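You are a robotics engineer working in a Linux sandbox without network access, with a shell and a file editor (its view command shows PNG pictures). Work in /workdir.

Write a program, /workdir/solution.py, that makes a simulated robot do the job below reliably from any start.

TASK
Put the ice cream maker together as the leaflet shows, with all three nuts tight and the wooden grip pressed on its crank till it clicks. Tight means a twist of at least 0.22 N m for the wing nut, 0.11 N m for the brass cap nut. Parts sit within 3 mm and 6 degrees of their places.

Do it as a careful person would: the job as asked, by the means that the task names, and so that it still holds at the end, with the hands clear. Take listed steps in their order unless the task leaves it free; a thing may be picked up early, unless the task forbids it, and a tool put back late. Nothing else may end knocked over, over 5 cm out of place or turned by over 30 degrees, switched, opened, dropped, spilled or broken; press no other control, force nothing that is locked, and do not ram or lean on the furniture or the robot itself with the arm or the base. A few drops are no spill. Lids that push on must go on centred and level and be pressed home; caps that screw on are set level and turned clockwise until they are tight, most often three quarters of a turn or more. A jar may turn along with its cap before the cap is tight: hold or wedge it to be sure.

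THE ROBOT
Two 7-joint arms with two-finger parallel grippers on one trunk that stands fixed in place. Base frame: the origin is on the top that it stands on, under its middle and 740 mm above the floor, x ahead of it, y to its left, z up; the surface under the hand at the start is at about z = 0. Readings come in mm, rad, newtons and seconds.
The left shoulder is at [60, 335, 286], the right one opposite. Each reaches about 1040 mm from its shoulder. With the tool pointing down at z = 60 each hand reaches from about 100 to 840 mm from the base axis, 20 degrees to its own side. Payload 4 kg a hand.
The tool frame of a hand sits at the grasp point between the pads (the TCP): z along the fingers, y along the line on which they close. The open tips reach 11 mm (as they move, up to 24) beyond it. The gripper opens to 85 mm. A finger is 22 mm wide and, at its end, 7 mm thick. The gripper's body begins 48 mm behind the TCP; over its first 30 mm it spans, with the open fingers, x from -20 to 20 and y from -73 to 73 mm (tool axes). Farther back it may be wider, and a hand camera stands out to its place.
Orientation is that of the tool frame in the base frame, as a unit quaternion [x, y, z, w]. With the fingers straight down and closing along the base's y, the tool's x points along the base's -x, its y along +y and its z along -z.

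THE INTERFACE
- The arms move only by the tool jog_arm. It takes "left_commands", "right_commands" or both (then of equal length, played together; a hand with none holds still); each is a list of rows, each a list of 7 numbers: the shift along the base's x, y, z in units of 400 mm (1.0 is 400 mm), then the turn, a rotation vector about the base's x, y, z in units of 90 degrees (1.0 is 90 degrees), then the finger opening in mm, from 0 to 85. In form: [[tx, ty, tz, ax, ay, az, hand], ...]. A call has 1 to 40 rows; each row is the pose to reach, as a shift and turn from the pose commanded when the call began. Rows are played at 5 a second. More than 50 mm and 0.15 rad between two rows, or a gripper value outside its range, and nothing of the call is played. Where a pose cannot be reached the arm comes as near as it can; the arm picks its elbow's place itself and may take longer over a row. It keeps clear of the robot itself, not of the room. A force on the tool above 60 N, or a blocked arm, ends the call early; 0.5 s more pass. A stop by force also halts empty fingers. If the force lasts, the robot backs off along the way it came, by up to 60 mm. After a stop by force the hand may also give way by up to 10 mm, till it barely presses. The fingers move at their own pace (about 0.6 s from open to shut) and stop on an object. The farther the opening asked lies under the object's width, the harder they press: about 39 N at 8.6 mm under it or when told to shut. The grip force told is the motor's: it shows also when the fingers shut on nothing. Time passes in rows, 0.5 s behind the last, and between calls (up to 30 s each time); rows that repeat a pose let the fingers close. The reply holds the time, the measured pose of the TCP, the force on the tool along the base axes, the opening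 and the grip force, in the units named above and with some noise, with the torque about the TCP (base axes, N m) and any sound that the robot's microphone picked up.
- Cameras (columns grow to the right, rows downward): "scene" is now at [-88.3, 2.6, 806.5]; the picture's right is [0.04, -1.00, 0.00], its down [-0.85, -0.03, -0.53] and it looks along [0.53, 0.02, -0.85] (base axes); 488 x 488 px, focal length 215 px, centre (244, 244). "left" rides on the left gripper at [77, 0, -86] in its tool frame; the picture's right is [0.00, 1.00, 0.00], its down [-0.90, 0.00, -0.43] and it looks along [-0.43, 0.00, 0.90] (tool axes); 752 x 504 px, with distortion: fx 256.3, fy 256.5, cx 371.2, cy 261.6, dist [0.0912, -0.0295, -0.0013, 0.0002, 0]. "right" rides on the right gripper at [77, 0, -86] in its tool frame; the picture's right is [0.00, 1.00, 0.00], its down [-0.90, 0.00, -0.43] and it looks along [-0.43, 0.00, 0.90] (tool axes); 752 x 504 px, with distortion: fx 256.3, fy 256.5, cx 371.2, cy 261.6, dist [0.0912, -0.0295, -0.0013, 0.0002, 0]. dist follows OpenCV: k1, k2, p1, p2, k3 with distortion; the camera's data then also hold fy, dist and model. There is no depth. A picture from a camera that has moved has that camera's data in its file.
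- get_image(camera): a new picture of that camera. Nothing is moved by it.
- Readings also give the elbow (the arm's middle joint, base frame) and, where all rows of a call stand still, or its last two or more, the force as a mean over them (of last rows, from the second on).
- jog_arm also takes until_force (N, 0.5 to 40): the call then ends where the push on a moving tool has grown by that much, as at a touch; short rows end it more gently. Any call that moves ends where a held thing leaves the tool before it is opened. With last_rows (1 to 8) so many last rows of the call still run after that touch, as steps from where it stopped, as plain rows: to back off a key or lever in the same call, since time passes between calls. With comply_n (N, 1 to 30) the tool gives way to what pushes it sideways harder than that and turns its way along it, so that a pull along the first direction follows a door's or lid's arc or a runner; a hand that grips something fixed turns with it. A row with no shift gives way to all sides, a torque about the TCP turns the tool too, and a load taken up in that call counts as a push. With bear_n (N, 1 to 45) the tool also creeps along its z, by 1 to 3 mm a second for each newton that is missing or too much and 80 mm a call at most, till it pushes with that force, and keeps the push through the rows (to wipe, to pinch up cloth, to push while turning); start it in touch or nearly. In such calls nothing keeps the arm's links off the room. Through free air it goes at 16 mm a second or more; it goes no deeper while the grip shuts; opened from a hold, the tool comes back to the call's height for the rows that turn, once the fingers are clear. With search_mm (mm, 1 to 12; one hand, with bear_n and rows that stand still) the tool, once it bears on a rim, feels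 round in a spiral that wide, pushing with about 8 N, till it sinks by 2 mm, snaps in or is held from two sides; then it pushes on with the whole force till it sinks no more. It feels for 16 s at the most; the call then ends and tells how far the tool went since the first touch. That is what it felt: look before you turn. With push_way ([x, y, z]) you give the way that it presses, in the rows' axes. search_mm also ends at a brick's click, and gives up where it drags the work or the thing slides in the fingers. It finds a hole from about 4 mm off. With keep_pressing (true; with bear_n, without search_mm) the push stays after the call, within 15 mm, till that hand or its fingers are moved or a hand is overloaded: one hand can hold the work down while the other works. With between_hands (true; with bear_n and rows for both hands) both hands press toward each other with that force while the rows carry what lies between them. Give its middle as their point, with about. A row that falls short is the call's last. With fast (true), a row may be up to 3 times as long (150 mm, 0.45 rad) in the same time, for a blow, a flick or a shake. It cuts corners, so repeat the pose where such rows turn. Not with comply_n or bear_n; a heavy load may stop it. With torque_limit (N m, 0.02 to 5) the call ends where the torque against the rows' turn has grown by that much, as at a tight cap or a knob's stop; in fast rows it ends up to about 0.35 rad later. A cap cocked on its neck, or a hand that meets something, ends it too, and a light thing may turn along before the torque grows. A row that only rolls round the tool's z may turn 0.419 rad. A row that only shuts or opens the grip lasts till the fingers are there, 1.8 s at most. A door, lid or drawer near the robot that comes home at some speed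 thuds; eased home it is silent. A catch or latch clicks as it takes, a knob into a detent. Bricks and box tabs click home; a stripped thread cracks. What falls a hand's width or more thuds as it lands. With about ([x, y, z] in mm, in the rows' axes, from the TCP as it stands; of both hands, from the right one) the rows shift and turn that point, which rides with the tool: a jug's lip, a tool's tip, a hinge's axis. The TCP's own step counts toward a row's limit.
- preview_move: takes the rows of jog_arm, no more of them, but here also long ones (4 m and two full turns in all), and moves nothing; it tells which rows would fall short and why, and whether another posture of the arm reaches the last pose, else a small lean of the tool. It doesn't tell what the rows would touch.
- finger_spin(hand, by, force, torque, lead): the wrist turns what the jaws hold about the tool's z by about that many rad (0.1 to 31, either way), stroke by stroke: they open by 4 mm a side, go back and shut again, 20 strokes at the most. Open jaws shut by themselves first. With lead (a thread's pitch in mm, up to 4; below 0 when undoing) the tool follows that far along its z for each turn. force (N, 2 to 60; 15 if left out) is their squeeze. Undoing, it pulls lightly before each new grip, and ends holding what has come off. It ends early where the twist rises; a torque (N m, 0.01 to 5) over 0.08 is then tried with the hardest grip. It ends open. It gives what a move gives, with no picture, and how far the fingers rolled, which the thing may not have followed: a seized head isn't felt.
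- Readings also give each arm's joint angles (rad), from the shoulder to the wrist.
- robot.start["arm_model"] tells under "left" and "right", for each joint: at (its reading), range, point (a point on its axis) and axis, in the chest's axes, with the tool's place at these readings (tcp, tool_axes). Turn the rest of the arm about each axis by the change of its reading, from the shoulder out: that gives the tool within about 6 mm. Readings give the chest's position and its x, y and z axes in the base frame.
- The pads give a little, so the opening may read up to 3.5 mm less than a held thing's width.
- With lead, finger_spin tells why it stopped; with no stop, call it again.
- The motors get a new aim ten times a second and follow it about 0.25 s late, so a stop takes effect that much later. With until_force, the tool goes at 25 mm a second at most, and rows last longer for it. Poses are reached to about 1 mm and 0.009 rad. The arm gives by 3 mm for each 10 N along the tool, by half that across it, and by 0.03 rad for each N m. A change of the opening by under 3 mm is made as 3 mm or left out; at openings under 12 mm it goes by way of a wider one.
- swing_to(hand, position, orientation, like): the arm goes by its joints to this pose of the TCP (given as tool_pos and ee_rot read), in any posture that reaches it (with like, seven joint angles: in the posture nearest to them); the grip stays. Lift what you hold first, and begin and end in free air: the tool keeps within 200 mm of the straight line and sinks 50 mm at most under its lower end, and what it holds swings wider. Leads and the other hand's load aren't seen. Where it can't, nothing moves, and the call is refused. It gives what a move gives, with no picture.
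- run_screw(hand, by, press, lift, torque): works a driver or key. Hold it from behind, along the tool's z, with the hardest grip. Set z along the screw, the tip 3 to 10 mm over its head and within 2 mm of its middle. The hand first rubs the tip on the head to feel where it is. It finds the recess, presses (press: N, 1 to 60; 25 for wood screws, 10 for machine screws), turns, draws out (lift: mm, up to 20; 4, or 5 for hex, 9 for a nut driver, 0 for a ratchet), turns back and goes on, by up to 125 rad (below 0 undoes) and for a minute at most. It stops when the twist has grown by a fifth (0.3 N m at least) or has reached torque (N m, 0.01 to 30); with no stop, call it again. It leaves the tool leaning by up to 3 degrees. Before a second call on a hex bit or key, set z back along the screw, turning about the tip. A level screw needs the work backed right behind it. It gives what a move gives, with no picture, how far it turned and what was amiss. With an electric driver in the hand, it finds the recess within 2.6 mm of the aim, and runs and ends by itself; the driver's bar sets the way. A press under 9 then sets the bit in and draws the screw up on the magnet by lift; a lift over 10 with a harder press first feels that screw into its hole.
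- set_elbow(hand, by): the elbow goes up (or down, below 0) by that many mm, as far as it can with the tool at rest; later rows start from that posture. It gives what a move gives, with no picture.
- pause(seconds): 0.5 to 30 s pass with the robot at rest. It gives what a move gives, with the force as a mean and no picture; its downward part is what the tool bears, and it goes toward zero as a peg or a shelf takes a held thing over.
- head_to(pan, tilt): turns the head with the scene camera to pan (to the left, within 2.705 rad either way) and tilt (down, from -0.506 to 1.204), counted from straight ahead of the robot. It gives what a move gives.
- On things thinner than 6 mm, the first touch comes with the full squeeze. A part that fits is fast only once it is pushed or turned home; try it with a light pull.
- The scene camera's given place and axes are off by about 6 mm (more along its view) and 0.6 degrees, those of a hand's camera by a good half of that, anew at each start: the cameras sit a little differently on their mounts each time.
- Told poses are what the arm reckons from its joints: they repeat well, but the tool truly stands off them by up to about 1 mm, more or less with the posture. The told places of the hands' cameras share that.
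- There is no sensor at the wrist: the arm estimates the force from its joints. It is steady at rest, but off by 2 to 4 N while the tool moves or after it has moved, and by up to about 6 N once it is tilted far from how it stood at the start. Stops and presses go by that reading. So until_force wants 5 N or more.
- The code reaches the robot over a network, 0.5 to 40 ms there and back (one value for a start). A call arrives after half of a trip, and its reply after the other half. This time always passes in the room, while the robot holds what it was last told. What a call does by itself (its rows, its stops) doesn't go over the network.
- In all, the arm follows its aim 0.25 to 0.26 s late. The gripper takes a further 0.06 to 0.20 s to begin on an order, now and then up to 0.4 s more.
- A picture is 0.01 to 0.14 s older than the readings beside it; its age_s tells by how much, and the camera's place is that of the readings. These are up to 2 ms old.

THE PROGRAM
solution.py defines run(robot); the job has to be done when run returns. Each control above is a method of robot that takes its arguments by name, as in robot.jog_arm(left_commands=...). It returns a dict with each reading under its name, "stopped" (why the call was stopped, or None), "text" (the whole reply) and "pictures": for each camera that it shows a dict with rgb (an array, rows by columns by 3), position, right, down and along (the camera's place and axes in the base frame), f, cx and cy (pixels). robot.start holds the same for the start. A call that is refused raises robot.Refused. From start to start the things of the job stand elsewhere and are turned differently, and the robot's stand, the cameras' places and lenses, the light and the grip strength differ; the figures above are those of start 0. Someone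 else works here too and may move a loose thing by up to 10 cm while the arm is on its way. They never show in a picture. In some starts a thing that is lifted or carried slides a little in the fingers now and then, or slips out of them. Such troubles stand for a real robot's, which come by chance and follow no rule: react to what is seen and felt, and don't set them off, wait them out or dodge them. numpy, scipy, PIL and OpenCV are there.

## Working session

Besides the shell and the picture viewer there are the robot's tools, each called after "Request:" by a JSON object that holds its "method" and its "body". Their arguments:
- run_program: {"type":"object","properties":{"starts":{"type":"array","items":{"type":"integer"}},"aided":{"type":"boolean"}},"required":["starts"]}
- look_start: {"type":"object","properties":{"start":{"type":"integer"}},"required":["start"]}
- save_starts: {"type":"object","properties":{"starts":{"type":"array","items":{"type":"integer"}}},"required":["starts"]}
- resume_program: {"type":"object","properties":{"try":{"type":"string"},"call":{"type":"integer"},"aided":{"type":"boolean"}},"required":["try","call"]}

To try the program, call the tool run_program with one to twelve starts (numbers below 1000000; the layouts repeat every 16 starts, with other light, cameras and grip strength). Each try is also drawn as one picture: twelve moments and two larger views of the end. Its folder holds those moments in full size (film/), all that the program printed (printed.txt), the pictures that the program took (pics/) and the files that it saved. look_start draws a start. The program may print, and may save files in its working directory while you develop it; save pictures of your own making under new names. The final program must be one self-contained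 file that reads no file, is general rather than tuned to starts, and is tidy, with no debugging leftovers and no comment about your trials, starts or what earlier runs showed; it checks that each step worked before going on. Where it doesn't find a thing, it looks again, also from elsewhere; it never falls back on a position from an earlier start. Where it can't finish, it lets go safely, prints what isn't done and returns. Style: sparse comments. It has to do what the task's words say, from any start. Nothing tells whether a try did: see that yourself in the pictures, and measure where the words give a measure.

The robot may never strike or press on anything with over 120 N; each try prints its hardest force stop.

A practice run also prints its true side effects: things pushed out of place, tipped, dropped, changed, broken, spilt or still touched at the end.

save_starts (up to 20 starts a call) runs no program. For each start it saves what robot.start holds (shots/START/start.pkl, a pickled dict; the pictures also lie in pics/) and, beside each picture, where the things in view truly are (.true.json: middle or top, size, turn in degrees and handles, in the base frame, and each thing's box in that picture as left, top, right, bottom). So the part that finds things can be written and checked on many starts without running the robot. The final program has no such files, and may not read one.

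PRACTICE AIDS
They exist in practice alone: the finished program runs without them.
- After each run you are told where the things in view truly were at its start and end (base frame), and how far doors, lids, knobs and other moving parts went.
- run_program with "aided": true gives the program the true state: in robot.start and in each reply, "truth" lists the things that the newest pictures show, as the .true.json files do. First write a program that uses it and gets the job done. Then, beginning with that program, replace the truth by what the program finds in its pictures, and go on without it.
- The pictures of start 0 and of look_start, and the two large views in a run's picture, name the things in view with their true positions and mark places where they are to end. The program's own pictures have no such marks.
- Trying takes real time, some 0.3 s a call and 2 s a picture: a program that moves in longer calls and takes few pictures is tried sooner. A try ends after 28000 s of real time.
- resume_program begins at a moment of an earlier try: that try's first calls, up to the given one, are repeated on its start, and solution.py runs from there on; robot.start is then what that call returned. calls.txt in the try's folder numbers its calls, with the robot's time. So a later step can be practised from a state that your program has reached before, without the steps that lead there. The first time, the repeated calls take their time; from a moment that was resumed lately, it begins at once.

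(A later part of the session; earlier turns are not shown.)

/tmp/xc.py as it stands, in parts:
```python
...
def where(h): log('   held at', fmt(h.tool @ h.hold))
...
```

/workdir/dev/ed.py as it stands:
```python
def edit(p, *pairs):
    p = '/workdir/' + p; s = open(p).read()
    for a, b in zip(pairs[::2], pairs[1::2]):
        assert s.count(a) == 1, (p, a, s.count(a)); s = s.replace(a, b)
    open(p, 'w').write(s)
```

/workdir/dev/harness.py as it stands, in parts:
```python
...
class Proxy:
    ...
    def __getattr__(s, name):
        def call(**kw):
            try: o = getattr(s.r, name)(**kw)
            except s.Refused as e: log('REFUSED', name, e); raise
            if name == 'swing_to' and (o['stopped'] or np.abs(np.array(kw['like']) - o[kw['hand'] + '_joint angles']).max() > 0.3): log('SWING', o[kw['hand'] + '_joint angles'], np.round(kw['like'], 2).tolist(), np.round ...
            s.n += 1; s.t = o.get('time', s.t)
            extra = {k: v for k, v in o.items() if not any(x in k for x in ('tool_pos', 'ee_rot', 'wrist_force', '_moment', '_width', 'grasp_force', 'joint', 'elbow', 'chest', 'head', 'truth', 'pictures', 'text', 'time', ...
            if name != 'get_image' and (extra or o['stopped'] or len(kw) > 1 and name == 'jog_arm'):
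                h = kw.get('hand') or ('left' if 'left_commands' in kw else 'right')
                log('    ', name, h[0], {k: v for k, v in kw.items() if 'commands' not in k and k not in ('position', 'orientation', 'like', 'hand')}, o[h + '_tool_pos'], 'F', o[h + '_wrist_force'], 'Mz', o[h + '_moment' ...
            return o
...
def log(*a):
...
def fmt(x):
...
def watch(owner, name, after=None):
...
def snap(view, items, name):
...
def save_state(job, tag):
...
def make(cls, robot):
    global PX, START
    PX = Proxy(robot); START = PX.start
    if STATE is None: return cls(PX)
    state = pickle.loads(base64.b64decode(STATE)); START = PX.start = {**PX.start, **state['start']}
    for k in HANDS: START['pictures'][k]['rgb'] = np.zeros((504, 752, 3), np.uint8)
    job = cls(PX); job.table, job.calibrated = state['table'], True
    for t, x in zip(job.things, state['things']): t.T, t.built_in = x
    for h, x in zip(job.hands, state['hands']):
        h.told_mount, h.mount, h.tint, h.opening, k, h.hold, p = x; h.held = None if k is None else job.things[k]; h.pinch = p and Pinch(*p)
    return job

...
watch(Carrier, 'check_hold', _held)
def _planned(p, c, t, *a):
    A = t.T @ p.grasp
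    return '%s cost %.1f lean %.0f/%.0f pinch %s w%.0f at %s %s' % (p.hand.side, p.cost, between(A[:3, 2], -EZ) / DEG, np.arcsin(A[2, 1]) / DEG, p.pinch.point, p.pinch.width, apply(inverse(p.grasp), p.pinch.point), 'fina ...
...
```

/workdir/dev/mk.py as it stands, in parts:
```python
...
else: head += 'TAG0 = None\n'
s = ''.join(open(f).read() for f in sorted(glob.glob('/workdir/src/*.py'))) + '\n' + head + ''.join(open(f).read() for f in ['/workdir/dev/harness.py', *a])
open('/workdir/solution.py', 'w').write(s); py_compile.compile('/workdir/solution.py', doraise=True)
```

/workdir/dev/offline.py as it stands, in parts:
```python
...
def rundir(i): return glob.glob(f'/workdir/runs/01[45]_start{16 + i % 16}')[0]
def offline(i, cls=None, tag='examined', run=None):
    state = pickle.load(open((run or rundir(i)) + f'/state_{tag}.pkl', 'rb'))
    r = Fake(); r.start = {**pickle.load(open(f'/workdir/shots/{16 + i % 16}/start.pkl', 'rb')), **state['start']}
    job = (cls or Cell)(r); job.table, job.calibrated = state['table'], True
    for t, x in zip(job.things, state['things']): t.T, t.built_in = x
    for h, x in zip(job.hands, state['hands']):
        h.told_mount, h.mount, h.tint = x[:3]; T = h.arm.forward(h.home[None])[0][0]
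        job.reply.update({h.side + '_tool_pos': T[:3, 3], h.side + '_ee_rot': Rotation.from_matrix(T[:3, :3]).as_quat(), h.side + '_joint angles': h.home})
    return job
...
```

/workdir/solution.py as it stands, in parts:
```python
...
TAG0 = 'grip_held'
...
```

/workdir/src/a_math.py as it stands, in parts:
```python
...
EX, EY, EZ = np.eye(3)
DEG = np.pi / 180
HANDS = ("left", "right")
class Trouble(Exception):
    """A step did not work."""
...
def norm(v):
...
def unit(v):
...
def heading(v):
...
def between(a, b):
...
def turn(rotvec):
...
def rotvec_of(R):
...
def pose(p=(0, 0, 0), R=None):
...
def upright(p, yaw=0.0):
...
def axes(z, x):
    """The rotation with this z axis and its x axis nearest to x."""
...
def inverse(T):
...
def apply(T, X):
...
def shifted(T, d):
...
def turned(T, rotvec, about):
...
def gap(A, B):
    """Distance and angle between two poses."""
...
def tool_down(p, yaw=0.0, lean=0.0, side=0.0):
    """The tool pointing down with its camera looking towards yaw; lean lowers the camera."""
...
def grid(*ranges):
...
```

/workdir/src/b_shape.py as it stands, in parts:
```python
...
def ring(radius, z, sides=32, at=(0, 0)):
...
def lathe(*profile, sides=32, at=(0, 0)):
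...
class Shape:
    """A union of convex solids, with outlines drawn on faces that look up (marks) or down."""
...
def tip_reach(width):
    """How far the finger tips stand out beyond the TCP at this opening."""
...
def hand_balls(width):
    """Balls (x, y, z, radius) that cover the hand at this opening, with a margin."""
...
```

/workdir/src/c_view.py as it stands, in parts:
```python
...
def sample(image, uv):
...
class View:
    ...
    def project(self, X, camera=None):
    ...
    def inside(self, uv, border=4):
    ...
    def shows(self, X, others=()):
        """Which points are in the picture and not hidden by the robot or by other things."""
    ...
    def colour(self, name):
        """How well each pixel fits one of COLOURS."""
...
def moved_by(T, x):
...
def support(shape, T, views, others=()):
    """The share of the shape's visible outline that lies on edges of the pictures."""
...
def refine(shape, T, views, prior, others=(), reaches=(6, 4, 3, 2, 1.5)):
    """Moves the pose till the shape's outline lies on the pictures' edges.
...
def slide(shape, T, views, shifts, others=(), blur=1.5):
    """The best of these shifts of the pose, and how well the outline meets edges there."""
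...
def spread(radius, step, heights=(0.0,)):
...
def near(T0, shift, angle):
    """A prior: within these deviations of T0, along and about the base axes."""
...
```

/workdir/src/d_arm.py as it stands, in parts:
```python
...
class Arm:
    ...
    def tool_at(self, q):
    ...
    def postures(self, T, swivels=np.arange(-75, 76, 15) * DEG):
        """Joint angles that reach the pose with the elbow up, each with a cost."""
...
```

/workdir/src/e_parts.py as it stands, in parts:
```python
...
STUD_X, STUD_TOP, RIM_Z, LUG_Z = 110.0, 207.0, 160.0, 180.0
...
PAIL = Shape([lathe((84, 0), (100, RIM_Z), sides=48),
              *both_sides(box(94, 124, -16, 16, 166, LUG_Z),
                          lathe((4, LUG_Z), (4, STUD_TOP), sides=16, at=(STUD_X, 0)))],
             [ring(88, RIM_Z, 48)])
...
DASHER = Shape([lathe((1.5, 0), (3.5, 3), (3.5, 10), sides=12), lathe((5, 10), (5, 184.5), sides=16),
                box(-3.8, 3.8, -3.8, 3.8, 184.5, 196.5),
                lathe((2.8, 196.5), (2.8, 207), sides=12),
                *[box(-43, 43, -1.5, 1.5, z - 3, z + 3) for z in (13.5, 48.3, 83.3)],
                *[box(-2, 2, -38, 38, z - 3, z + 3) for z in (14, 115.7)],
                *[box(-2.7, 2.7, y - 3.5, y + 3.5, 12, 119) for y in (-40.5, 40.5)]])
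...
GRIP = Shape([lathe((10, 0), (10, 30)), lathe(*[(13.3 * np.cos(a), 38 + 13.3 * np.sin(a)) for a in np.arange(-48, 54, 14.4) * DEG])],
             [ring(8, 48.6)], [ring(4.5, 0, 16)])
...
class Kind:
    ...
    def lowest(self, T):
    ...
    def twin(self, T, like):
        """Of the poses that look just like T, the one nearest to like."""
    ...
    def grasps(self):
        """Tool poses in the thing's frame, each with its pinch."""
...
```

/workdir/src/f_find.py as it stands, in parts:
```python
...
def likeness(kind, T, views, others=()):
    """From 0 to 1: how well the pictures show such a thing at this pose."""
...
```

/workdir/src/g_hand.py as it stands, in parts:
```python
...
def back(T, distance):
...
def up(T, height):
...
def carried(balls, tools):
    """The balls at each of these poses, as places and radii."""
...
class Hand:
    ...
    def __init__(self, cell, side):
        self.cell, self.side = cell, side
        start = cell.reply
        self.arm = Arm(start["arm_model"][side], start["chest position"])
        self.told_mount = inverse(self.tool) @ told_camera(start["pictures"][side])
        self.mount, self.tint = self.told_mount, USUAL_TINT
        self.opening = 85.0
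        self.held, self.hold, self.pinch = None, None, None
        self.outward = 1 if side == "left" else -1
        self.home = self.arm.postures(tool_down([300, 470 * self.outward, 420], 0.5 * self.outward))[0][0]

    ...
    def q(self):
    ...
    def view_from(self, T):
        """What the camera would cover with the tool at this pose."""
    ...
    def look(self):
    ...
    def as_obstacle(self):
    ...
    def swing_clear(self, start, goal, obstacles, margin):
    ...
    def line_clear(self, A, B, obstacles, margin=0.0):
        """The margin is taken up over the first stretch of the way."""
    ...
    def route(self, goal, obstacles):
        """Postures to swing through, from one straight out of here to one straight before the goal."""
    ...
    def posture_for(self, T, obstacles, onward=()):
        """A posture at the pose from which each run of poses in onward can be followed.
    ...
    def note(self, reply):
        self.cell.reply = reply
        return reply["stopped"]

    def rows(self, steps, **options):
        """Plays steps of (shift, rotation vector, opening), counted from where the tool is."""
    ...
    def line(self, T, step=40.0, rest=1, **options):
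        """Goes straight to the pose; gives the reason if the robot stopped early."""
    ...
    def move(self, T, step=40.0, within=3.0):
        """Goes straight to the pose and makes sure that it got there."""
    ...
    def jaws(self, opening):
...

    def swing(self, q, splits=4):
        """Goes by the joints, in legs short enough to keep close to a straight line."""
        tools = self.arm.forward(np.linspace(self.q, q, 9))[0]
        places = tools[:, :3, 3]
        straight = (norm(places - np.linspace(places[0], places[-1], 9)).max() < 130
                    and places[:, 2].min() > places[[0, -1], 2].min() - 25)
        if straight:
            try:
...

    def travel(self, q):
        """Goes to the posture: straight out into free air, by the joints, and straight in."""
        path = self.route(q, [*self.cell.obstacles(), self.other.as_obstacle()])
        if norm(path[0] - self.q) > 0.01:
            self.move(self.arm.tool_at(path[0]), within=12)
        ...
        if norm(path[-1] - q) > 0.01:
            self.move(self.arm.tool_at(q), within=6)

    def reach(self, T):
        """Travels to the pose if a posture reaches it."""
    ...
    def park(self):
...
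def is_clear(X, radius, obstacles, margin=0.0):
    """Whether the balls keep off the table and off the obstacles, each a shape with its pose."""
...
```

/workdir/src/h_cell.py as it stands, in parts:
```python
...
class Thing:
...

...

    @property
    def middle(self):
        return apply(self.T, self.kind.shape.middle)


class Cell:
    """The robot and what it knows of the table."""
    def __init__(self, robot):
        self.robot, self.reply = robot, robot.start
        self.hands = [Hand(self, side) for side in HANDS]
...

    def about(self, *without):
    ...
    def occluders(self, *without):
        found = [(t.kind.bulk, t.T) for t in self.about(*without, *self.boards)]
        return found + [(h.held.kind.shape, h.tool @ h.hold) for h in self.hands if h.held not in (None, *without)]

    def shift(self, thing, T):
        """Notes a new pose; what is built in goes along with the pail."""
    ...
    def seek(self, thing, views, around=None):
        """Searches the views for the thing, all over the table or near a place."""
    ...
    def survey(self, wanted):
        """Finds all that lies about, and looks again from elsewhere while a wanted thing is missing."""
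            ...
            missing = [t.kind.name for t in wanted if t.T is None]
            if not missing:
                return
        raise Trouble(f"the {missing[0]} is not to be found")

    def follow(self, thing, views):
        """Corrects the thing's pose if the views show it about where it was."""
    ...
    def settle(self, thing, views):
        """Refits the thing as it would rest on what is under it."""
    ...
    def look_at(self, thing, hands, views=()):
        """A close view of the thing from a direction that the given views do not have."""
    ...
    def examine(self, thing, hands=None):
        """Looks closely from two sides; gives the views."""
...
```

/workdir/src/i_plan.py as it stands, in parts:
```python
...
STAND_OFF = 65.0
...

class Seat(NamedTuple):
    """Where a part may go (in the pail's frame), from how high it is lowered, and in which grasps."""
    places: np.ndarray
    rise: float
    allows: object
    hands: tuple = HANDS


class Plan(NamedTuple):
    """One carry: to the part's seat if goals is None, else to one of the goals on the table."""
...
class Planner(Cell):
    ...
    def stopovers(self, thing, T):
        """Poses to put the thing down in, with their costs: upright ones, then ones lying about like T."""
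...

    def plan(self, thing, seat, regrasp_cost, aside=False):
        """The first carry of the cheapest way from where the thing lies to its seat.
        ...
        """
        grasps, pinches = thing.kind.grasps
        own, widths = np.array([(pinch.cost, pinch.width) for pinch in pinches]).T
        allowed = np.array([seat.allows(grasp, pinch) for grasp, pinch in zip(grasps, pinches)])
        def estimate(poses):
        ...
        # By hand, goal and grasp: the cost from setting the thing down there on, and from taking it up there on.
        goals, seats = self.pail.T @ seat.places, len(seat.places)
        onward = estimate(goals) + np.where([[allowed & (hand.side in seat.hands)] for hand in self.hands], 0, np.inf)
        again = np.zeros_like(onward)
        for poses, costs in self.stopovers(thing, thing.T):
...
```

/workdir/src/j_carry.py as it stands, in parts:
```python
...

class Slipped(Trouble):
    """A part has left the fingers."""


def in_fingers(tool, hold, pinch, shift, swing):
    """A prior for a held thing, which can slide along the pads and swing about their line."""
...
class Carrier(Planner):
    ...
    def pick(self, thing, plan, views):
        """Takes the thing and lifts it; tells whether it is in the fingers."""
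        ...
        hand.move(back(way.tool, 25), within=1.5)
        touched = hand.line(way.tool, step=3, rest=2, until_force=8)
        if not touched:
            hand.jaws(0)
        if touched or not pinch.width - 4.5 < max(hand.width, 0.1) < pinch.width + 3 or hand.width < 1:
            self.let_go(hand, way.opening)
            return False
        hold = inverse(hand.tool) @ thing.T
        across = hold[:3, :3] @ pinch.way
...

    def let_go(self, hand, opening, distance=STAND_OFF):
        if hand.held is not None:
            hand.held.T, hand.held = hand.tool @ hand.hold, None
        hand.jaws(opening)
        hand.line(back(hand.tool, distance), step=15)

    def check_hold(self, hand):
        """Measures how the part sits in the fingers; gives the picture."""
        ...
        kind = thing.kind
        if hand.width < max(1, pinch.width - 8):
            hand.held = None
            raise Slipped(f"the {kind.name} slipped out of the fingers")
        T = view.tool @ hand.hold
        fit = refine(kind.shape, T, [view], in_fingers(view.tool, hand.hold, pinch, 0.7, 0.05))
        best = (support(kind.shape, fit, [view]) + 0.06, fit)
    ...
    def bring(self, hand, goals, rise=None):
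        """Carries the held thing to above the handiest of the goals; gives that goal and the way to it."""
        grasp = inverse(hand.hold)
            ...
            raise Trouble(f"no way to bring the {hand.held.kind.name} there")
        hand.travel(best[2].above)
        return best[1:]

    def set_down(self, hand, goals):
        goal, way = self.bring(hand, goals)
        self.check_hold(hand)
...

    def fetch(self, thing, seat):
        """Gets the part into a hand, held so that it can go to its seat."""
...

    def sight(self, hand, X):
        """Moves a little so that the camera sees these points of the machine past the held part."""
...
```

```bash
cd /workdir; python3 - <<'E'
exec(open('dev/ed.py').read())
edit('src/g_hand.py',
'''    @property
    def other(self):''', '''    @property
    def part(self):
        return self.tool @ self.hold

    @property
    def other(self):''',
'''        self.cell.reply = reply
        return reply["stopped"]
''', '''        self.cell.reply = reply
        self.cell.sounds += str(reply.get("heard", ""))
        return reply["stopped"]
''',
'''    def swing(self, q, splits=4):''', '''    def roll(self, angle):
        """Turns clockwise about the tool's own axis."""
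        count = int(abs(angle) / 0.35) + 1
        shares = np.r_[1:count + 1, count] / count
        self.rows([(0 * EZ, share * angle * self.tool[:3, 2], self.opening) for share in shares])

    def press(self, force):
        return self.rows([(0 * EZ, 0 * EZ, self.opening)] * 8, bear_n=force, push_way=[0, 0, -1])

    def spin(self, **options):
        """Screws clockwise; gives how far the fingers rolled and whether the twist stopped them."""
        stopped = self.note(self.cell.robot.finger_spin(hand=self.side, **options))
        self.opening = self.width
        if stopped and "twist" not in stopped:
            raise Trouble(f"the {self.side} hand could not turn on ({stopped})")
        return abs(self.cell.reply["fingers rolled"]), bool(stopped)

    def swing(self, q, splits=4):''',
'''        path = self.route(q, [*self.cell.obstacles(), self.other.as_obstacle()])
''', '''        obstacles, goal = [*self.cell.obstacles(), self.other.as_obstacle()], self.arm.tool_at(q)
        if norm(q - self.q) < 0.6 and self.line_clear(self.tool, goal, obstacles, 10):
            return self.move(goal, within=6)
        path = self.route(q, obstacles)
''', '            self.move(self.arm.tool_at(q), within=6)', '            self.move(goal, within=6)')
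edit('src/h_cell.py', 'self.robot, self.reply = robot, robot.start', 'self.robot, self.reply, self.sounds = robot, robot.start, ""',
'[(h.held.kind.shape, h.tool @ h.hold) for h', '[(h.held.kind.shape, h.part) for h',
'''            if not missing:
                return
''', '''            if not missing:
                return views
''')
edit('src/i_plan.py', '''class Seat(NamedTuple):
    """Where a part may go (in the pail's frame), from how high it is lowered, and in which grasps."""
    places: np.ndarray
    rise: float
    allows: object
    hands: tuple = HANDS


''', '',
'''    def plan(self, thing, seat, regrasp_cost, aside=False):''', '''    def seats(self, thing):
        """The poses in the machine that are open to the part."""
        poses = self.pail.T @ SEATS[thing.kind].places
        for other in self.about(thing):
            if other.kind is thing.kind and other.built_in:
                poses = poses[norm(poses[:, :3, 3] - other.T[:3, 3]) > 50]
        return poses

    def plan(self, thing, regrasp_cost, aside=False):''',
'''        grasps, pinches = thing.kind.grasps
''', '''        seat, (grasps, pinches) = SEATS[thing.kind], thing.kind.grasps
''',
'''        goals, seats = self.pail.T @ seat.places, len(seat.places)
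        onward = estimate(goals) + np.where([[allowed & (hand.side in seat.hands)] for hand in self.hands], 0, np.inf)
''', '''        goals = self.seats(thing)
        onward, seats = estimate(goals) + np.where(allowed, 0, np.inf), len(goals)
''')
open('src/e_parts.py', 'a').write('''

# ---------------------------------------------------------------- their places in the machine
# The pail's frame has its x along the studs and its y towards the label.

CAN_Z, FOOT_Z, LID_Z, FRAME_Z, CRANK_Z, SHAFT_TOP = 16.0, 19.5, 153.0, 181.0, 204.0, 226.5
PIN_X, PIN_FOOT, PIN_TOP = 65.0, 8.0, 36.0
SQUARE_PLAY = 8 * DEG
CRANK_YAW = 90 * DEG + SQUARE_PLAY


class Seat(NamedTuple):
    """Where a part may go, from how high it is lowered, and which grasps will do for that."""
    places: np.ndarray
    rise: float
    allows: object


class Thread(NamedTuple):
    """The heights of a nut when set on and when home, and how it is turned."""
    start: float
    home: float
    pitch: float
    stroke: float
    squeeze: float
    torque: float


def all_ways(place, count=24, first=0.0):
    return np.array([upright(place, first + k * 2 * np.pi / count) for k in range(count)])


def from_above(degrees, suits=lambda grasp, pinch: True):
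    return lambda grasp, pinch: -grasp[2, 2] > np.cos(degrees * DEG) and suits(grasp, pinch)


THREADS = {wing_kind: Thread(200.6, 193.0, 1.25, np.pi / 2, 30, 0.4), cap_kind: Thread(222.0, 216.0, 1.0, 12.0, 15, 0.2)}
SEATS = {
    can_kind: Seat(all_ways(CAN_Z * EZ), 205, from_above(20)),
    dasher_kind: Seat(all_ways(FOOT_Z * EZ, 4, CRANK_YAW), 200,
                      from_above(65, lambda grasp, pinch: pinch.point[2] > 150 and grasp[2, 0] < 0.01)),
    lid_kind: Seat(all_ways(LID_Z * EZ), 95, from_above(10)),
    frame_kind: Seat(all_ways(FRAME_Z * EZ, 2), 65, from_above(20)),
    wing_kind: Seat(np.concatenate([all_ways([x, 0, THREADS[wing_kind].start]) for x in (STUD_X, -STUD_X)]), 35,
                    from_above(1, lambda grasp, pinch: pinch.way[1] == 1)),
    crank_kind: Seat(all_ways(CRANK_Z * EZ, 1, CRANK_YAW), 45, from_above(1, lambda grasp, pinch: pinch.point[0] == 0)),
    cap_kind: Seat(all_ways(THREADS[cap_kind].start * EZ), 35, from_above(1)),
    grip_kind: Seat(all_ways([0, PIN_X, CRANK_Z + PIN_FOOT]), 50, from_above(1, lambda grasp, pinch: pinch.point[2] > 30)),
}
''')
s = open('src/j_carry.py').read()
a, b = s.index('    def fetch('), s.index('    def sight(')
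s = s[:a] + '''    def fetch(self, thing, aside=False):
        """Gets the part into a hand, held so that it can go to its seat; with aside only to a free spot."""
        shifted_off = [thing]
        for attempt in range(8):
            views = self.examine(thing)
            try:
                plan = self.plan(thing, 3 + 0.5 * attempt, aside)
            except Blocked:
                beside = [t for t in self.about(*shifted_off) if t.kind in SEATS and not t.built_in
                          and norm(t.middle - thing.middle) < t.kind.radius + thing.kind.radius + 70]
                if aside or not beside:
                    raise
                shifted_off.append(min(beside, key=lambda t: norm(t.middle - thing.middle)))
                self.fetch(shifted_off[-1], aside=True)
                continue
            if self.pick(thing, plan, views):
                if plan.goals is not None:
                    self.set_down(plan.hand, plan.goals)
                if plan.goals is None or aside:
                    return plan.hand
        raise Trouble(f"the {thing.kind.name} is not to be had")
'''
s = s.replace('hand.held.T, hand.held = hand.tool @ hand.hold, None', 'hand.held.T, hand.held = hand.part, None')
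s = s.replace('''        fit = refine(kind.shape, T, [view], in_fingers(view.tool, hand.hold, pinch, 0.7, 0.05))''', '''        fit = refine(kind.shape, T, [view], in_fingers(view.tool, hand.hold, pinch, 0.7, 0.05))''')
open('src/j_carry.py', 'w').write(s)
E
cat > src/k_fit.py <<'E'


# ---------------------------------------------------------------- working on the machine

# The room that a hand takes up while it turns the cap nut.
SWEEP = Shape([lathe((28, 214), (28, 240), sides=16), lathe((28, 235), (55, 255), (55, 320), sides=16),
               lathe((103, 315), (103, 420), sides=16)])


def round_about(step, twist=0.0):
    """Shifts and turns with which to try again, the smallest first."""
    shifts = np.r_[[0 * EZ], ring(step, 0, 6)[[0, 3, 1, 4, 2, 5]], ring(2 * step, 0, 10)]
    return np.c_[shifts, np.outer(np.resize([0, 1, -1, 2, -2], len(shifts)) * twist, EZ)]


def centred(T, point):
    return pose([*point[:2], T[2, 3]], T)


class Fitter(Carrier):
    """Brings parts to the machine, feeds them in and checks on them."""

    def sight(self, hand, X):
        """Moves a little so that the camera sees these points of the machine past the held part."""
        A, obstacles = hand.tool, self.obstacles()
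        ahead = unit((A @ hand.mount)[:3, 2] * [1, 1, 0])
        options = []
        for along, across, rise in grid([0, 40, 80, -40, -80, -120], [0, -45, 45], [0, 50]):
            T = shifted(A, along * ahead + across * np.cross(EZ, ahead) + rise * EZ)
            view = hand.view_from(T)
            shown = view.shows(X, [(hand.held.kind.shape, T @ hand.hold)]) & view.inside(view.project(X), 25)
            options.append((gap(A, T)[0] / 500 + 0.6 * between(view.eye - X.mean(0), EZ) - 2 * shown.mean(), T))
        for _, T in sorted(options, key=lambda option: option[0]):
            if hand.arm.follow(hand.q, T) is not None and hand.line_clear(A, T, obstacles):
                hand.move(T)
                break
        view = self.check_hold(hand)
        self.find_pail(view)
        return view

    def find_pail(self, view):
        if not self.follow(self.pail, [view]) and not self.seek(self.pail, [view], self.pail.middle):
            raise Trouble("the pail is not where it was")
        self.settle(self.pail, [view])

    def locate(self, thing, view, swing=0.0):
        """Fits a built-in part, whose height is known, to the view; tells whether it shows there."""
        shape, others = thing.kind.shape, self.occluders(thing)
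        starts = [thing.T @ upright(0, yaw) for yaw in np.linspace(-swing, swing, 15 if swing else 1)]
        T = max((slide(shape, start, [view], spread(4, 1), others) for start in starts), key=lambda item: item[0])[1]
        prior = near(T, np.array([1.5, 1.5, 0.2]), np.array([0.01, 0.01, 0.1]))
        T = refine(shape, T, [view], prior, others, (3, 2, 1.5))
        if likeness(thing.kind, T, [view], others) < 0.35:
            return False
        self.shift(thing, T)
        return True

    def shaft_top(self, view):
        """Where the top of the dasher is, which stands on its foot and may lean."""
        others, foot = self.occluders(self.dasher), self.dasher.T[:3, 3]
        length = SHAFT_TOP - FOOT_Z
        starts = [pose(foot, axes(aside + length * EZ, self.dasher.T[:3, 0])) for aside in spread(10, 1.5)]
        T = max(starts, key=lambda start: support(DASHER, start, [view], others))
        prior = near(T, np.array([1.5, 1.5, 0.3]), np.array([0.03, 0.03, 0.1]))
        self.dasher.T = refine(DASHER, T, [view], prior, others, (3, 2, 1.5))
        return apply(self.dasher.T, length * EZ)

    def present(self, thing, mark):
        """Brings the part over its seat and looks at a ring (radius, height) there.

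        Gives the hand, the seat and the view.
        """
        hand, rise = self.fetch(thing), SEATS[thing.kind].rise
        for _ in range(3):
            before = self.pail.T
            goal = self.bring(hand, self.seats(thing), rise)
            view = self.sight(hand, ring(*mark, 16, goal[:2, 3]))
            far, angle = gap(before, self.pail.T)
            if far + STUD_X * angle < 12:
                goal = self.pail.T @ inverse(before) @ goal
                hand.move(up(goal, rise) @ inverse(hand.hold))
                return hand, goal, view
        raise Trouble("the pail does not stay in its place")

    def feed(self, hand, goal, start, end, tries, step=1.5):
        """Lowers the held part from start to end above the goal, trying round about while it is stopped short."""
        for count, offset in enumerate(tries):
            aim = moved_by(goal, offset)
            if count % 3 == 1:
                self.check_hold(hand)
            hand.move(up(aim, start) @ inverse(hand.hold), step=15, within=1)
            hand.line(up(aim, end - 3) @ inverse(hand.hold), step=step, rest=2, until_force=7)
            self.feel_hold(hand)
            height = hand.part[2, 3] - goal[2, 3]
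            if height < end + 2.5:
                return aim
            hand.line(up(hand.tool, start - height), step=8)
        raise Trouble(f"the {hand.held.kind.name} does not go in")

    def release(self, hand, goal):
        """Lets go of a part that is in its seat, and sees that it stays there."""
        thing, T = hand.held, hand.part
        self.let_go(hand)
        thing.T, thing.built_in = thing.kind.twin(centred(goal, T[:3, 3]), T), True
        self.confirm(thing, hand.look())

    def confirm(self, thing, view, swing=0.0):
        views = [view]
        while not self.locate(thing, views[-1], swing):
            if len(views) == 3:
                thing.T, thing.built_in = None, False
                raise Trouble(f"the {thing.kind.name} is not in its place")
            views.append(self.look_at(thing, self.hands, views))
            self.find_pail(views[-1])

    def hover(self, thing, height, opening, hands):
        """Brings a hand over a built-in part; gives the hand and its pose with the TCP at that height on the part."""
        def above(yaw):
            return tool_down(apply(thing.T, height * EZ), heading(thing.T[:3, 0]) + yaw)

        options = []
        for hand, yaw in itertools.product(hands, np.arange(0, 360, 180 if thing.kind.folds else 30) * DEG):
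            cost = hand.arm.postures(above(yaw))[1]
            if len(cost) and is_clear(*carried(hand_balls(opening), above(yaw)), self.obstacles(thing)):
                options.append((cost[0] + np.dot(gap(above(yaw), hand.tool), [0.003, 0.2]), hand, yaw))
        for _, hand, yaw in sorted(options, key=lambda option: option[0]):
            hand.other.park()
            if hand.reach(up(above(yaw), STAND_OFF)):
                hand.jaws(opening)
                self.confirm(thing, hand.look(), 42 * DEG * bool(thing.kind.folds))
                if gap(up(above(yaw), STAND_OFF), hand.tool)[0] > 12:
                    return self.hover(thing, height, opening, hands)
                return hand, above(yaw)
        raise Trouble(f"no way to get at the {thing.kind.name}")

    def straddle(self, nut, hands):
        """Lowers open fingers round a nut on its thread."""
        pinch = nut.kind.pinches[0]
        hand, tool = self.hover(nut, pinch.point[2] - pinch.depth + tip_reach(pinch.width), 46, hands)
        hand.move(up(tool, 28), within=1.5)
        if hand.line(tool, step=3, rest=2, until_force=8):
            raise Trouble(f"the fingers do not get round the {nut.kind.name}")
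        return hand

    def screw(self, hand, nut):
        """Turns the straddled nut until the twist has stopped it twice in a row."""
        thread, stops = THREADS[nut.kind], 0
        height = hand.tool[2, 3] - nut.T[2, 3]
        while stops < 2:
            if nut.T[2, 3] < thread.home - 3 * thread.pitch:
                nut.T = up(nut.T, thread.home - nut.T[2, 3])
                raise Trouble(f"the {nut.kind.name} turns without getting tight")
            # Round wings, the fingers go back wide open and by just half a turn.
            if nut.kind.folds and hand.q[6] < -0.8:
                hand.jaws(50)
                hand.roll(-np.pi)
            place = [*nut.T[:2, 3], max(nut.T[2, 3], thread.home) + height]
            hand.move(tool_down(place, heading(-hand.tool[:3, 0])), within=1.5)
            rolled, stopped = hand.spin(by=thread.stroke, force=thread.squeeze, torque=thread.torque, lead=thread.pitch)
            nut.T = up(nut.T @ upright(0, -rolled), -thread.pitch * rolled / (2 * np.pi))
            stops = stops + 1 if stopped else 0
        hand.jaws(50)
        hand.line(back(hand.tool, STAND_OFF), step=15)
        if nut.T[2, 3] > thread.home + 2 * thread.pitch:
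            raise Trouble(f"the {nut.kind.name} is stuck above its seat")
        nut.T = up(nut.T, thread.home - nut.T[2, 3])

    def cage(self, aside, lean):
        """The tool's pose with the crank's pin between its fingers, which come from outside."""
        pin = apply(self.crank.T, [PIN_X, 0, PIN_TOP - 10])
        return back(tool_down(pin, heading(-self.crank.T[:3, 0]) + aside, lean), 15)

    def bracing(self):
        """How to hold the crank while the other hand is over the cap nut: hand, angles and posture."""
        obstacles = self.obstacles(self.crank)
        options = []
        for hand, angles in itertools.product(self.hands, grid(np.arange(-60, 61, 15) * DEG, np.array([55, 65, 75]) * DEG)):
            T = self.cage(*angles)
            strain = (hand.arm.strain(T[None, :3, 3], T[None, :3, 2])
                      + hand.other.arm.strain(self.cap.T[None, :3, 3], -EZ[None]))
            options.append((strain[0] + angles[0] ** 2 - hand.outward * T[1, 2] * -2, hand, angles, T))
        for cost, hand, angles, T in sorted(options, key=lambda option: option[0]):
            balls = carried(hand_balls(30), [T, back(T, 40)])
            if np.isfinite(cost) and is_clear(*balls, [*obstacles, (SWEEP, self.pail.T)], 3):
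                found = hand.posture_for(T, obstacles, ([back(T, STAND_OFF)],))
                if found:
                    return hand, angles, found[1]
        raise Trouble("no way to hold the crank")
E
sed -i 's/ - hand.outward \* T\[1, 2\] \* -2, hand/ + 2 * hand.outward * T[1, 2], hand/' src/k_fit.py
cat > src/l_job.py <<'E'


# ---------------------------------------------------------------- the job

class Job(Fitter):
    """The leaflet's steps."""

    def take_stock(self):
        for hand in self.hands:
            hand.move(up(hand.tool, max(365 - hand.tool[2, 3], 0)), within=12)
        views = self.survey([thing for thing in self.things if thing not in self.boards]) + self.examine(self.pail)
        label = np.array([(30 * np.sin(a), 93 * np.cos(a / 3), z) for a, z in grid([-0.8, 0, 0.8], [65, 80, 95])])
        sides, plain = [self.pail.T, self.pail.T @ upright(0, np.pi)], []
        for T in sides:
            X = apply(T, label)
            shown = [sample(view.colour("pail"), view.project(X[view.shows(X, self.occluders(self.pail))]))
                     for view in views if unit(view.eye - X.mean(0)) @ T[:3, 1] > 0.15]
            plain.append(np.mean(np.concatenate([[0.5], *shown])))
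        self.pail.T = sides[np.argmin(plain)]

    def put_can(self):
        hand, goal, _ = self.present(self.can, (95, RIM_Z))
        self.release(hand, self.feed(hand, goal, 20, 0, round_about(1.5)))

    def put_dasher(self):
        hand, goal, view = self.present(self.dasher, (60, RIM_Z))
        self.locate(self.can, view)
        goal = centred(goal, self.can.middle)
        goal = self.feed(hand, goal, 145, 115, round_about(2.5), step=3)
        goal = centred(goal, self.can.middle)
        self.feed(hand, goal, 115, 20, round_about(1.5)[:1], step=5)
        self.release(hand, self.feed(hand, goal, 18, 0, round_about(1.5)))

    def put_lid(self):
        hand, goal, view = self.present(self.lid, (15, SHAFT_TOP - 20))
        self.locate(self.can, view)
        self.feed(hand, centred(goal, self.shaft_top(view)), 80, 48, round_about(1.5), step=2)
        goal = centred(goal, self.can.middle)
        self.feed(hand, goal, 14, 2, round_about(1.2))
        hand.press(18)
        if hand.part[2, 3] > LID_Z + 2:
            raise Trouble("the lid does not go home")
        self.release(hand, goal)
        self.dasher.T = pose(self.dasher.T[:3, 3], axes(EZ, self.dasher.T[:3, 0]))

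    def put_frame(self):
        hand, goal, view = self.present(self.frame, (60, LUG_Z))
        self.locate(self.lid, view)
        self.feed(hand, centred(goal, self.lid.middle), 52, 41, round_about(1.5))
        self.release(hand, self.feed(hand, goal, 39, 0, round_about(0.8, 0.3 * DEG)))

    def put_nut(self, nut):
        hand, goal, view = self.present(nut, (8, STUD_TOP if nut.kind is wing_kind else SHAFT_TOP))
        self.locate(self.frame, view)
        place = apply(inverse(self.frame.T), goal[:3, 3])
        goal = centred(goal, apply(self.frame.T, np.round(place / STUD_X) * STUD_X))
        self.release(hand, self.feed(hand, goal, 11, 0, round_about(1.0), step=1))

    def fit_wing_nut(self, nut):
        if not nut.built_in:
            self.put_nut(nut)
        hand = self.straddle(nut, self.hands)
        self.screw(hand, nut)
        self.confirm(nut, hand.look(), 42 * DEG)

    def put_crank(self):
        hand, goal, view = self.present(self.crank, (10, CRANK_Z + 10))
        self.locate(self.frame, view)
        goal = centred(goal, self.frame.T[:3, 3])
        self.feed(hand, self.feed(hand, goal, 28, 19, round_about(1.2)), 16, 0, round_about(0.6, 11 * DEG))
        hand.move(turned(hand.tool, rotvec_of(goal @ inverse(hand.part)) * EZ, hand.part[:3, 3]), within=1)
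        self.release(hand, goal)

    def fit_cap(self):
        if not self.cap.built_in:
            self.put_nut(self.cap)
        holder, angles, posture = self.bracing()
        hand = self.straddle(self.cap, [holder.other])
        holder.jaws(30)
        holder.travel(posture)
        self.locate(self.crank, holder.look(), 10 * DEG)
        holder.move(back(self.cage(*angles), 30), within=1.5)
        if holder.line(self.cage(*angles), step=4, rest=2, until_force=8):
            raise Trouble("the fingers do not get round the crank's pin")
        holder.jaws(15)
        self.screw(hand, self.cap)
        # Tightening has left the crank at one end of its play on the square.
        holder.jaws(5)
        holder.move(turned(holder.tool, -SQUARE_PLAY * EZ, self.cap.middle), step=3, within=1.5)
        self.crank.T = self.crank.T @ upright(0, -SQUARE_PLAY)
        holder.jaws(30)
        holder.line(back(holder.tool, STAND_OFF), step=15)
        self.confirm(self.cap, hand.look())

    def put_grip(self):
        hand, goal, view = self.present(self.grip, (10, CRANK_Z + 25))
        if not self.locate(self.crank, view, 14 * DEG):
            raise Trouble("the crank is not to be seen")
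        goal = centred(goal, apply(self.crank.T, [PIN_X, 0, PIN_TOP]))
        self.release(hand, self.feed(hand, goal, 34, 1.5, round_about(1.2), step=1.2))

    def fit_grip(self):
        if not self.grip.built_in:
            self.sounds = ""
            self.put_grip()
        hand, tool = self.hover(self.grip, GRIP.points[:, 2].max() + tip_reach(0), 0, self.hands)
        hand.move(up(tool, 10), within=1.5)
        hand.line(up(tool, -4), step=1.5, until_force=6)
        for force in (20, 26, 33):
            hand.press(force)
            if "snap" in self.sounds or "click" in self.sounds:
                break
        else:
            raise Trouble("the grip has not clicked")
        hand.line(back(hand.tool, STAND_OFF), step=15)
        hand.jaws(60)
        self.confirm(self.grip, hand.look())

    def free(self, hand):
        """Gets the hand empty and out of whatever it was in."""
        if hand.held is not None:
            hand.line(up(hand.tool, 15), step=5)
            self.check_hold(hand)
            thing, T = hand.held, hand.part
            if norm((T[:3, 3] - self.pail.middle)[:2]) < 150:
                hand.line(up(hand.tool, max(260 - thing.kind.lowest(T), 0)), step=8)
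            spots = [poses[np.argsort(costs)] for poses, costs in self.stopovers(thing, T)]
            self.set_down(hand, np.concatenate(spots or [np.zeros((0, 4, 4))]))
        elif not hand.swing_clear(hand.q, hand.q, self.obstacles(), 20):
            hand.jaws(hand.width + 15)
            hand.line(back(hand.tool, 50), step=10)

    def tidy_up(self, last):
        """Frees the hands; at the last also parks them, and lowers a part that cannot be carried off."""
        for hand in self.hands:
            for attempt in range(3):
                try:
                    if last and attempt and hand.held is not None:
                        hand.line(up(hand.tool, -hand.held.kind.lowest(hand.part) - 2), step=3, until_force=7)
                        self.let_go(hand)
                    self.free(hand)
                    if last:
                        hand.park()
                    break
                except (Trouble, self.robot.Refused):
                    continue

    def steps(self):
        wing_nuts = [(f"tightening wing nut {k + 1}", functools.partial(self.fit_wing_nut, nut))
                     for k, nut in enumerate(self.wing_nuts)]
        return [("finding the parts", self.take_stock), ("putting the can in", self.put_can),
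                ("putting the dasher in", self.put_dasher), ("pressing the lid on", self.put_lid),
                ("putting the frame on", self.put_frame), *wing_nuts, ("putting the crank on", self.put_crank),
                ("tightening the cap nut", self.fit_cap), ("pressing the grip on", self.fit_grip)]

    def manage(self, name, step):
        """Tries a step a few times; tells whether it worked."""
        for _ in range(4):
            try:
                step()
                return True
            except (Trouble, self.robot.Refused) as trouble:
                print(f"Trouble in {name}: {trouble}")
                self.tidy_up(last=False)
        return False

    def assemble(self):
        steps = self.steps()
        while steps and self.manage(*steps[0]):
            steps.pop(0)
        self.tidy_up(last=True)
        print("Not done: " + ", ".join(name for name, _ in steps) if steps else "The ice cream maker is put together.")


def run(robot):
    Job(robot).assemble()
E
python3 - <<'E'
exec(open('/workdir/dev/ed.py').read())
edit('src/j_carry.py',
'''    def let_go(self, hand, opening, distance=STAND_OFF):
        if hand.held is not None:
            hand.held.T, hand.held = hand.part, None
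        hand.jaws(opening)
        hand.line(back(hand.tool, distance), step=15)
''', '''    def let_go(self, hand):
        if hand.held is not None:
            hand.held.T, hand.held = hand.part, None
        hand.jaws(hand.release_opening)
        hand.line(back(hand.tool, STAND_OFF), step=15)

    def feel_hold(self, hand):
        if hand.width < max(1, hand.pinch.width - 8):
            name, hand.held = hand.held.kind.name, None
            raise Trouble(f"the {name} slipped out of the fingers")
''',
'''            self.let_go(hand, way.opening)
            return False''', '''            self.let_go(hand)
            return False''',
'''        touched = hand.line(way.tool, step=3, rest=2, until_force=8)
''', '''        hand.release_opening = way.opening
        touched = hand.line(way.tool, step=3, rest=2, until_force=8)
''',
'''        if hand.width < max(1, pinch.width - 8):
            hand.held = None
            raise Slipped(f"the {kind.name} slipped out of the fingers")
''', '''        self.feel_hold(hand)
''',
'''class Slipped(Trouble):
    """A part has left the fingers."""


''', '',
'gives that goal and the way to it."""', 'gives that goal."""',
'''        hand.travel(best[2].above)
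        return best[1:]
''', '''        hand.release_opening = best[2].opening
        hand.travel(best[2].above)
        return best[1]
''', 'goal, way = self.bring(hand, goals)', 'goal = self.bring(hand, goals)',
'''        self.let_go(hand, way.opening)

    def fetch''', '''        self.let_go(hand)

    def fetch''')
edit('src/g_hand.py', '        self.opening = 85.0\n', '        self.opening = self.release_opening = 85.0\n')
edit('dev/harness.py', "def _planned(p, c, t, *a):", "def _planned(p, c, t, *a, **k):", "'stopped', 'mean force'", "'stopped', 'mean force'",
"h.held = None if k is None else job.things[k];", "h.held = None if k is None else job.things[k]; h.release_opening = p[2] + 20 if p else 85;")
E
cat > dev/job.py <<'E'

def _located(r, c, t, v, *a):
    if t.T is not None: snap(v, [(t.kind.shape, t.T)], 'loc_' + t.kind.name); return fmt(t.T) + ' like %.2f' % likeness(t.kind, t.T, [v], c.occluders(t))
watch(Fitter, 'locate', _located)
watch(Fitter, 'find_pail', lambda r, c, v: (snap(v, [(PAIL, c.pail.T)], 'pail'), fmt(c.pail.T))[1])
watch(Fitter, 'shaft_top', lambda r, c, v: (snap(v, [(DASHER, c.dasher.T)], 'shaft'), str(r))[1])
watch(Fitter, 'feed', lambda r, c, h, *a: 'held at ' + fmt(h.part))
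watch(Fitter, 'bracing', lambda r, c: '%s %s' % (r[0].side, r[1] / DEG))
def truths(*names):
    if 'truth' in PX.start:
        log('   TRUTH', [(t['name'].split()[-1], *t['centre'], t['yaw'], t['tilt']) for t in PX.get_image(camera='scene')['truth'] if t['centre'][2] > 60 and 'leaflet' not in t['name']])
def run(robot):
    c = make(Job, robot); first = 0 if TAG0 is None else 1 + int(TAG0[1:]) if TAG0[0] == 's' and TAG0[1:].isdigit() else 1
    if TAG0 in ('survey', 'examined') and c.pail.T[1, 1] < 0: c.pail.T = c.pail.T @ upright(0, np.pi)
    steps = c.steps(); manage = c.manage
    def managed(name, step):
        k = [s[0] for s in steps].index(name); log('=====', k, name)
        def logged():
            try: step()
            except Trouble as e: log('!!!!! TROUBLE', e); raise
        r = manage(name, logged); truths(); save_state(c, 's%d' % k)
        return r
    c.manage = managed; c.steps = lambda: steps[first:globals().get('LAST', 9) + 1]
    try: c.assemble()
    except Exception: log(traceback.format_exc()[-900:]); print(traceback.format_exc()[-300:])
    log('END cpu %.0f' % time.process_time())
E
python3 dev/mk.py -r 015_start26 survey dev/job.py
```

```text
resume 015_start26 call 31
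```

Request:
{"method": "resume_program", "body": {"try": "015_start26", "call": 31, "aided": true}}

```text
start 26: the program ran to its end; ended at 1138 s after 708 calls; force stops 0; side effects: none; picture: runs/037_start26/film.png
truly, at the start (base frame, mm): ice cream pail middle [311.0, -170.0, 104.0], turned 135.0 degrees; cream can middle [135.0, -48.0, 78.0], turned 133.0 degrees; dasher middle [330.0, 24.0, 32.0], turned 75.0 degrees; can lid middle [498.0, -294.0, 21.0], turned 135.0 degrees; cross frame middle [674.0, -339.0, 29.0], turned 44.0 degrees; crank arm middle [569.0, -234.0, 26.0], turned 135.0 degrees; wing nut middle [721.0, -374.0, 8.0], turned 110.0 degrees; wing nut middle [655.0, -130.0, 16.0], turned 25.0 degrees; brass cap nut middle [534.0, -43.0, 10.0], turned -162.0 degrees; crank grip middle [717.0, -167.0, 16.0], turned 45.0 degrees; ice cream maker leaflet middle [370.0, -550.0, 133.0], turned 139.0 degrees
truly, at the end (base frame, mm): ice cream pail middle [311.0, -170.0, 104.0], turned 135.0 degrees; cream can middle [310.0, -170.0, 89.0], turned -67.0 degrees; dasher middle [311.0, -170.0, 123.0], turned -124.0 degrees; can lid middle [311.0, -170.0, 166.0], turned -105.0 degrees; cross frame middle [201.0, 60.0, 19.0], turned 180.0 degrees; crank arm middle [569.0, -234.0, 26.0], turned 135.0 degrees; wing nut middle [721.0, -374.0, 8.0], turned 110.0 degrees; wing nut middle [655.0, -130.0, 16.0], turned 25.0 degrees; brass cap nut middle [534.0, -43.0, 10.0], turned -162.0 degrees; crank grip middle [717.0, -167.0, 16.0], turned 45.0 degrees; ice cream maker leaflet middle [370.0, -550.0, 133.0], turned 139.0 degrees
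truly, parts that move: toaster browning dial turns from 0 (shut) to 250 (open) degrees: 100 at the start, 100 to 100 on the way, 100 at the end; toaster cancel button slides from 0 (shut) to 2 (open) mm: -0 at the start, -0 to -0 on the way, -0 at the end
Trouble in putting the frame on: the frame does not go in
Trouble in putting the frame on: the frame does not go in
Trouble in putting the frame on: the frame does not go in
Trouble in putting the frame on: the frame does not go in
Not done: putting the frame on, tightening wing nut 1, tightening wing nut 2, putting the crank on, tightening the cap nut, pressing the grip on
```

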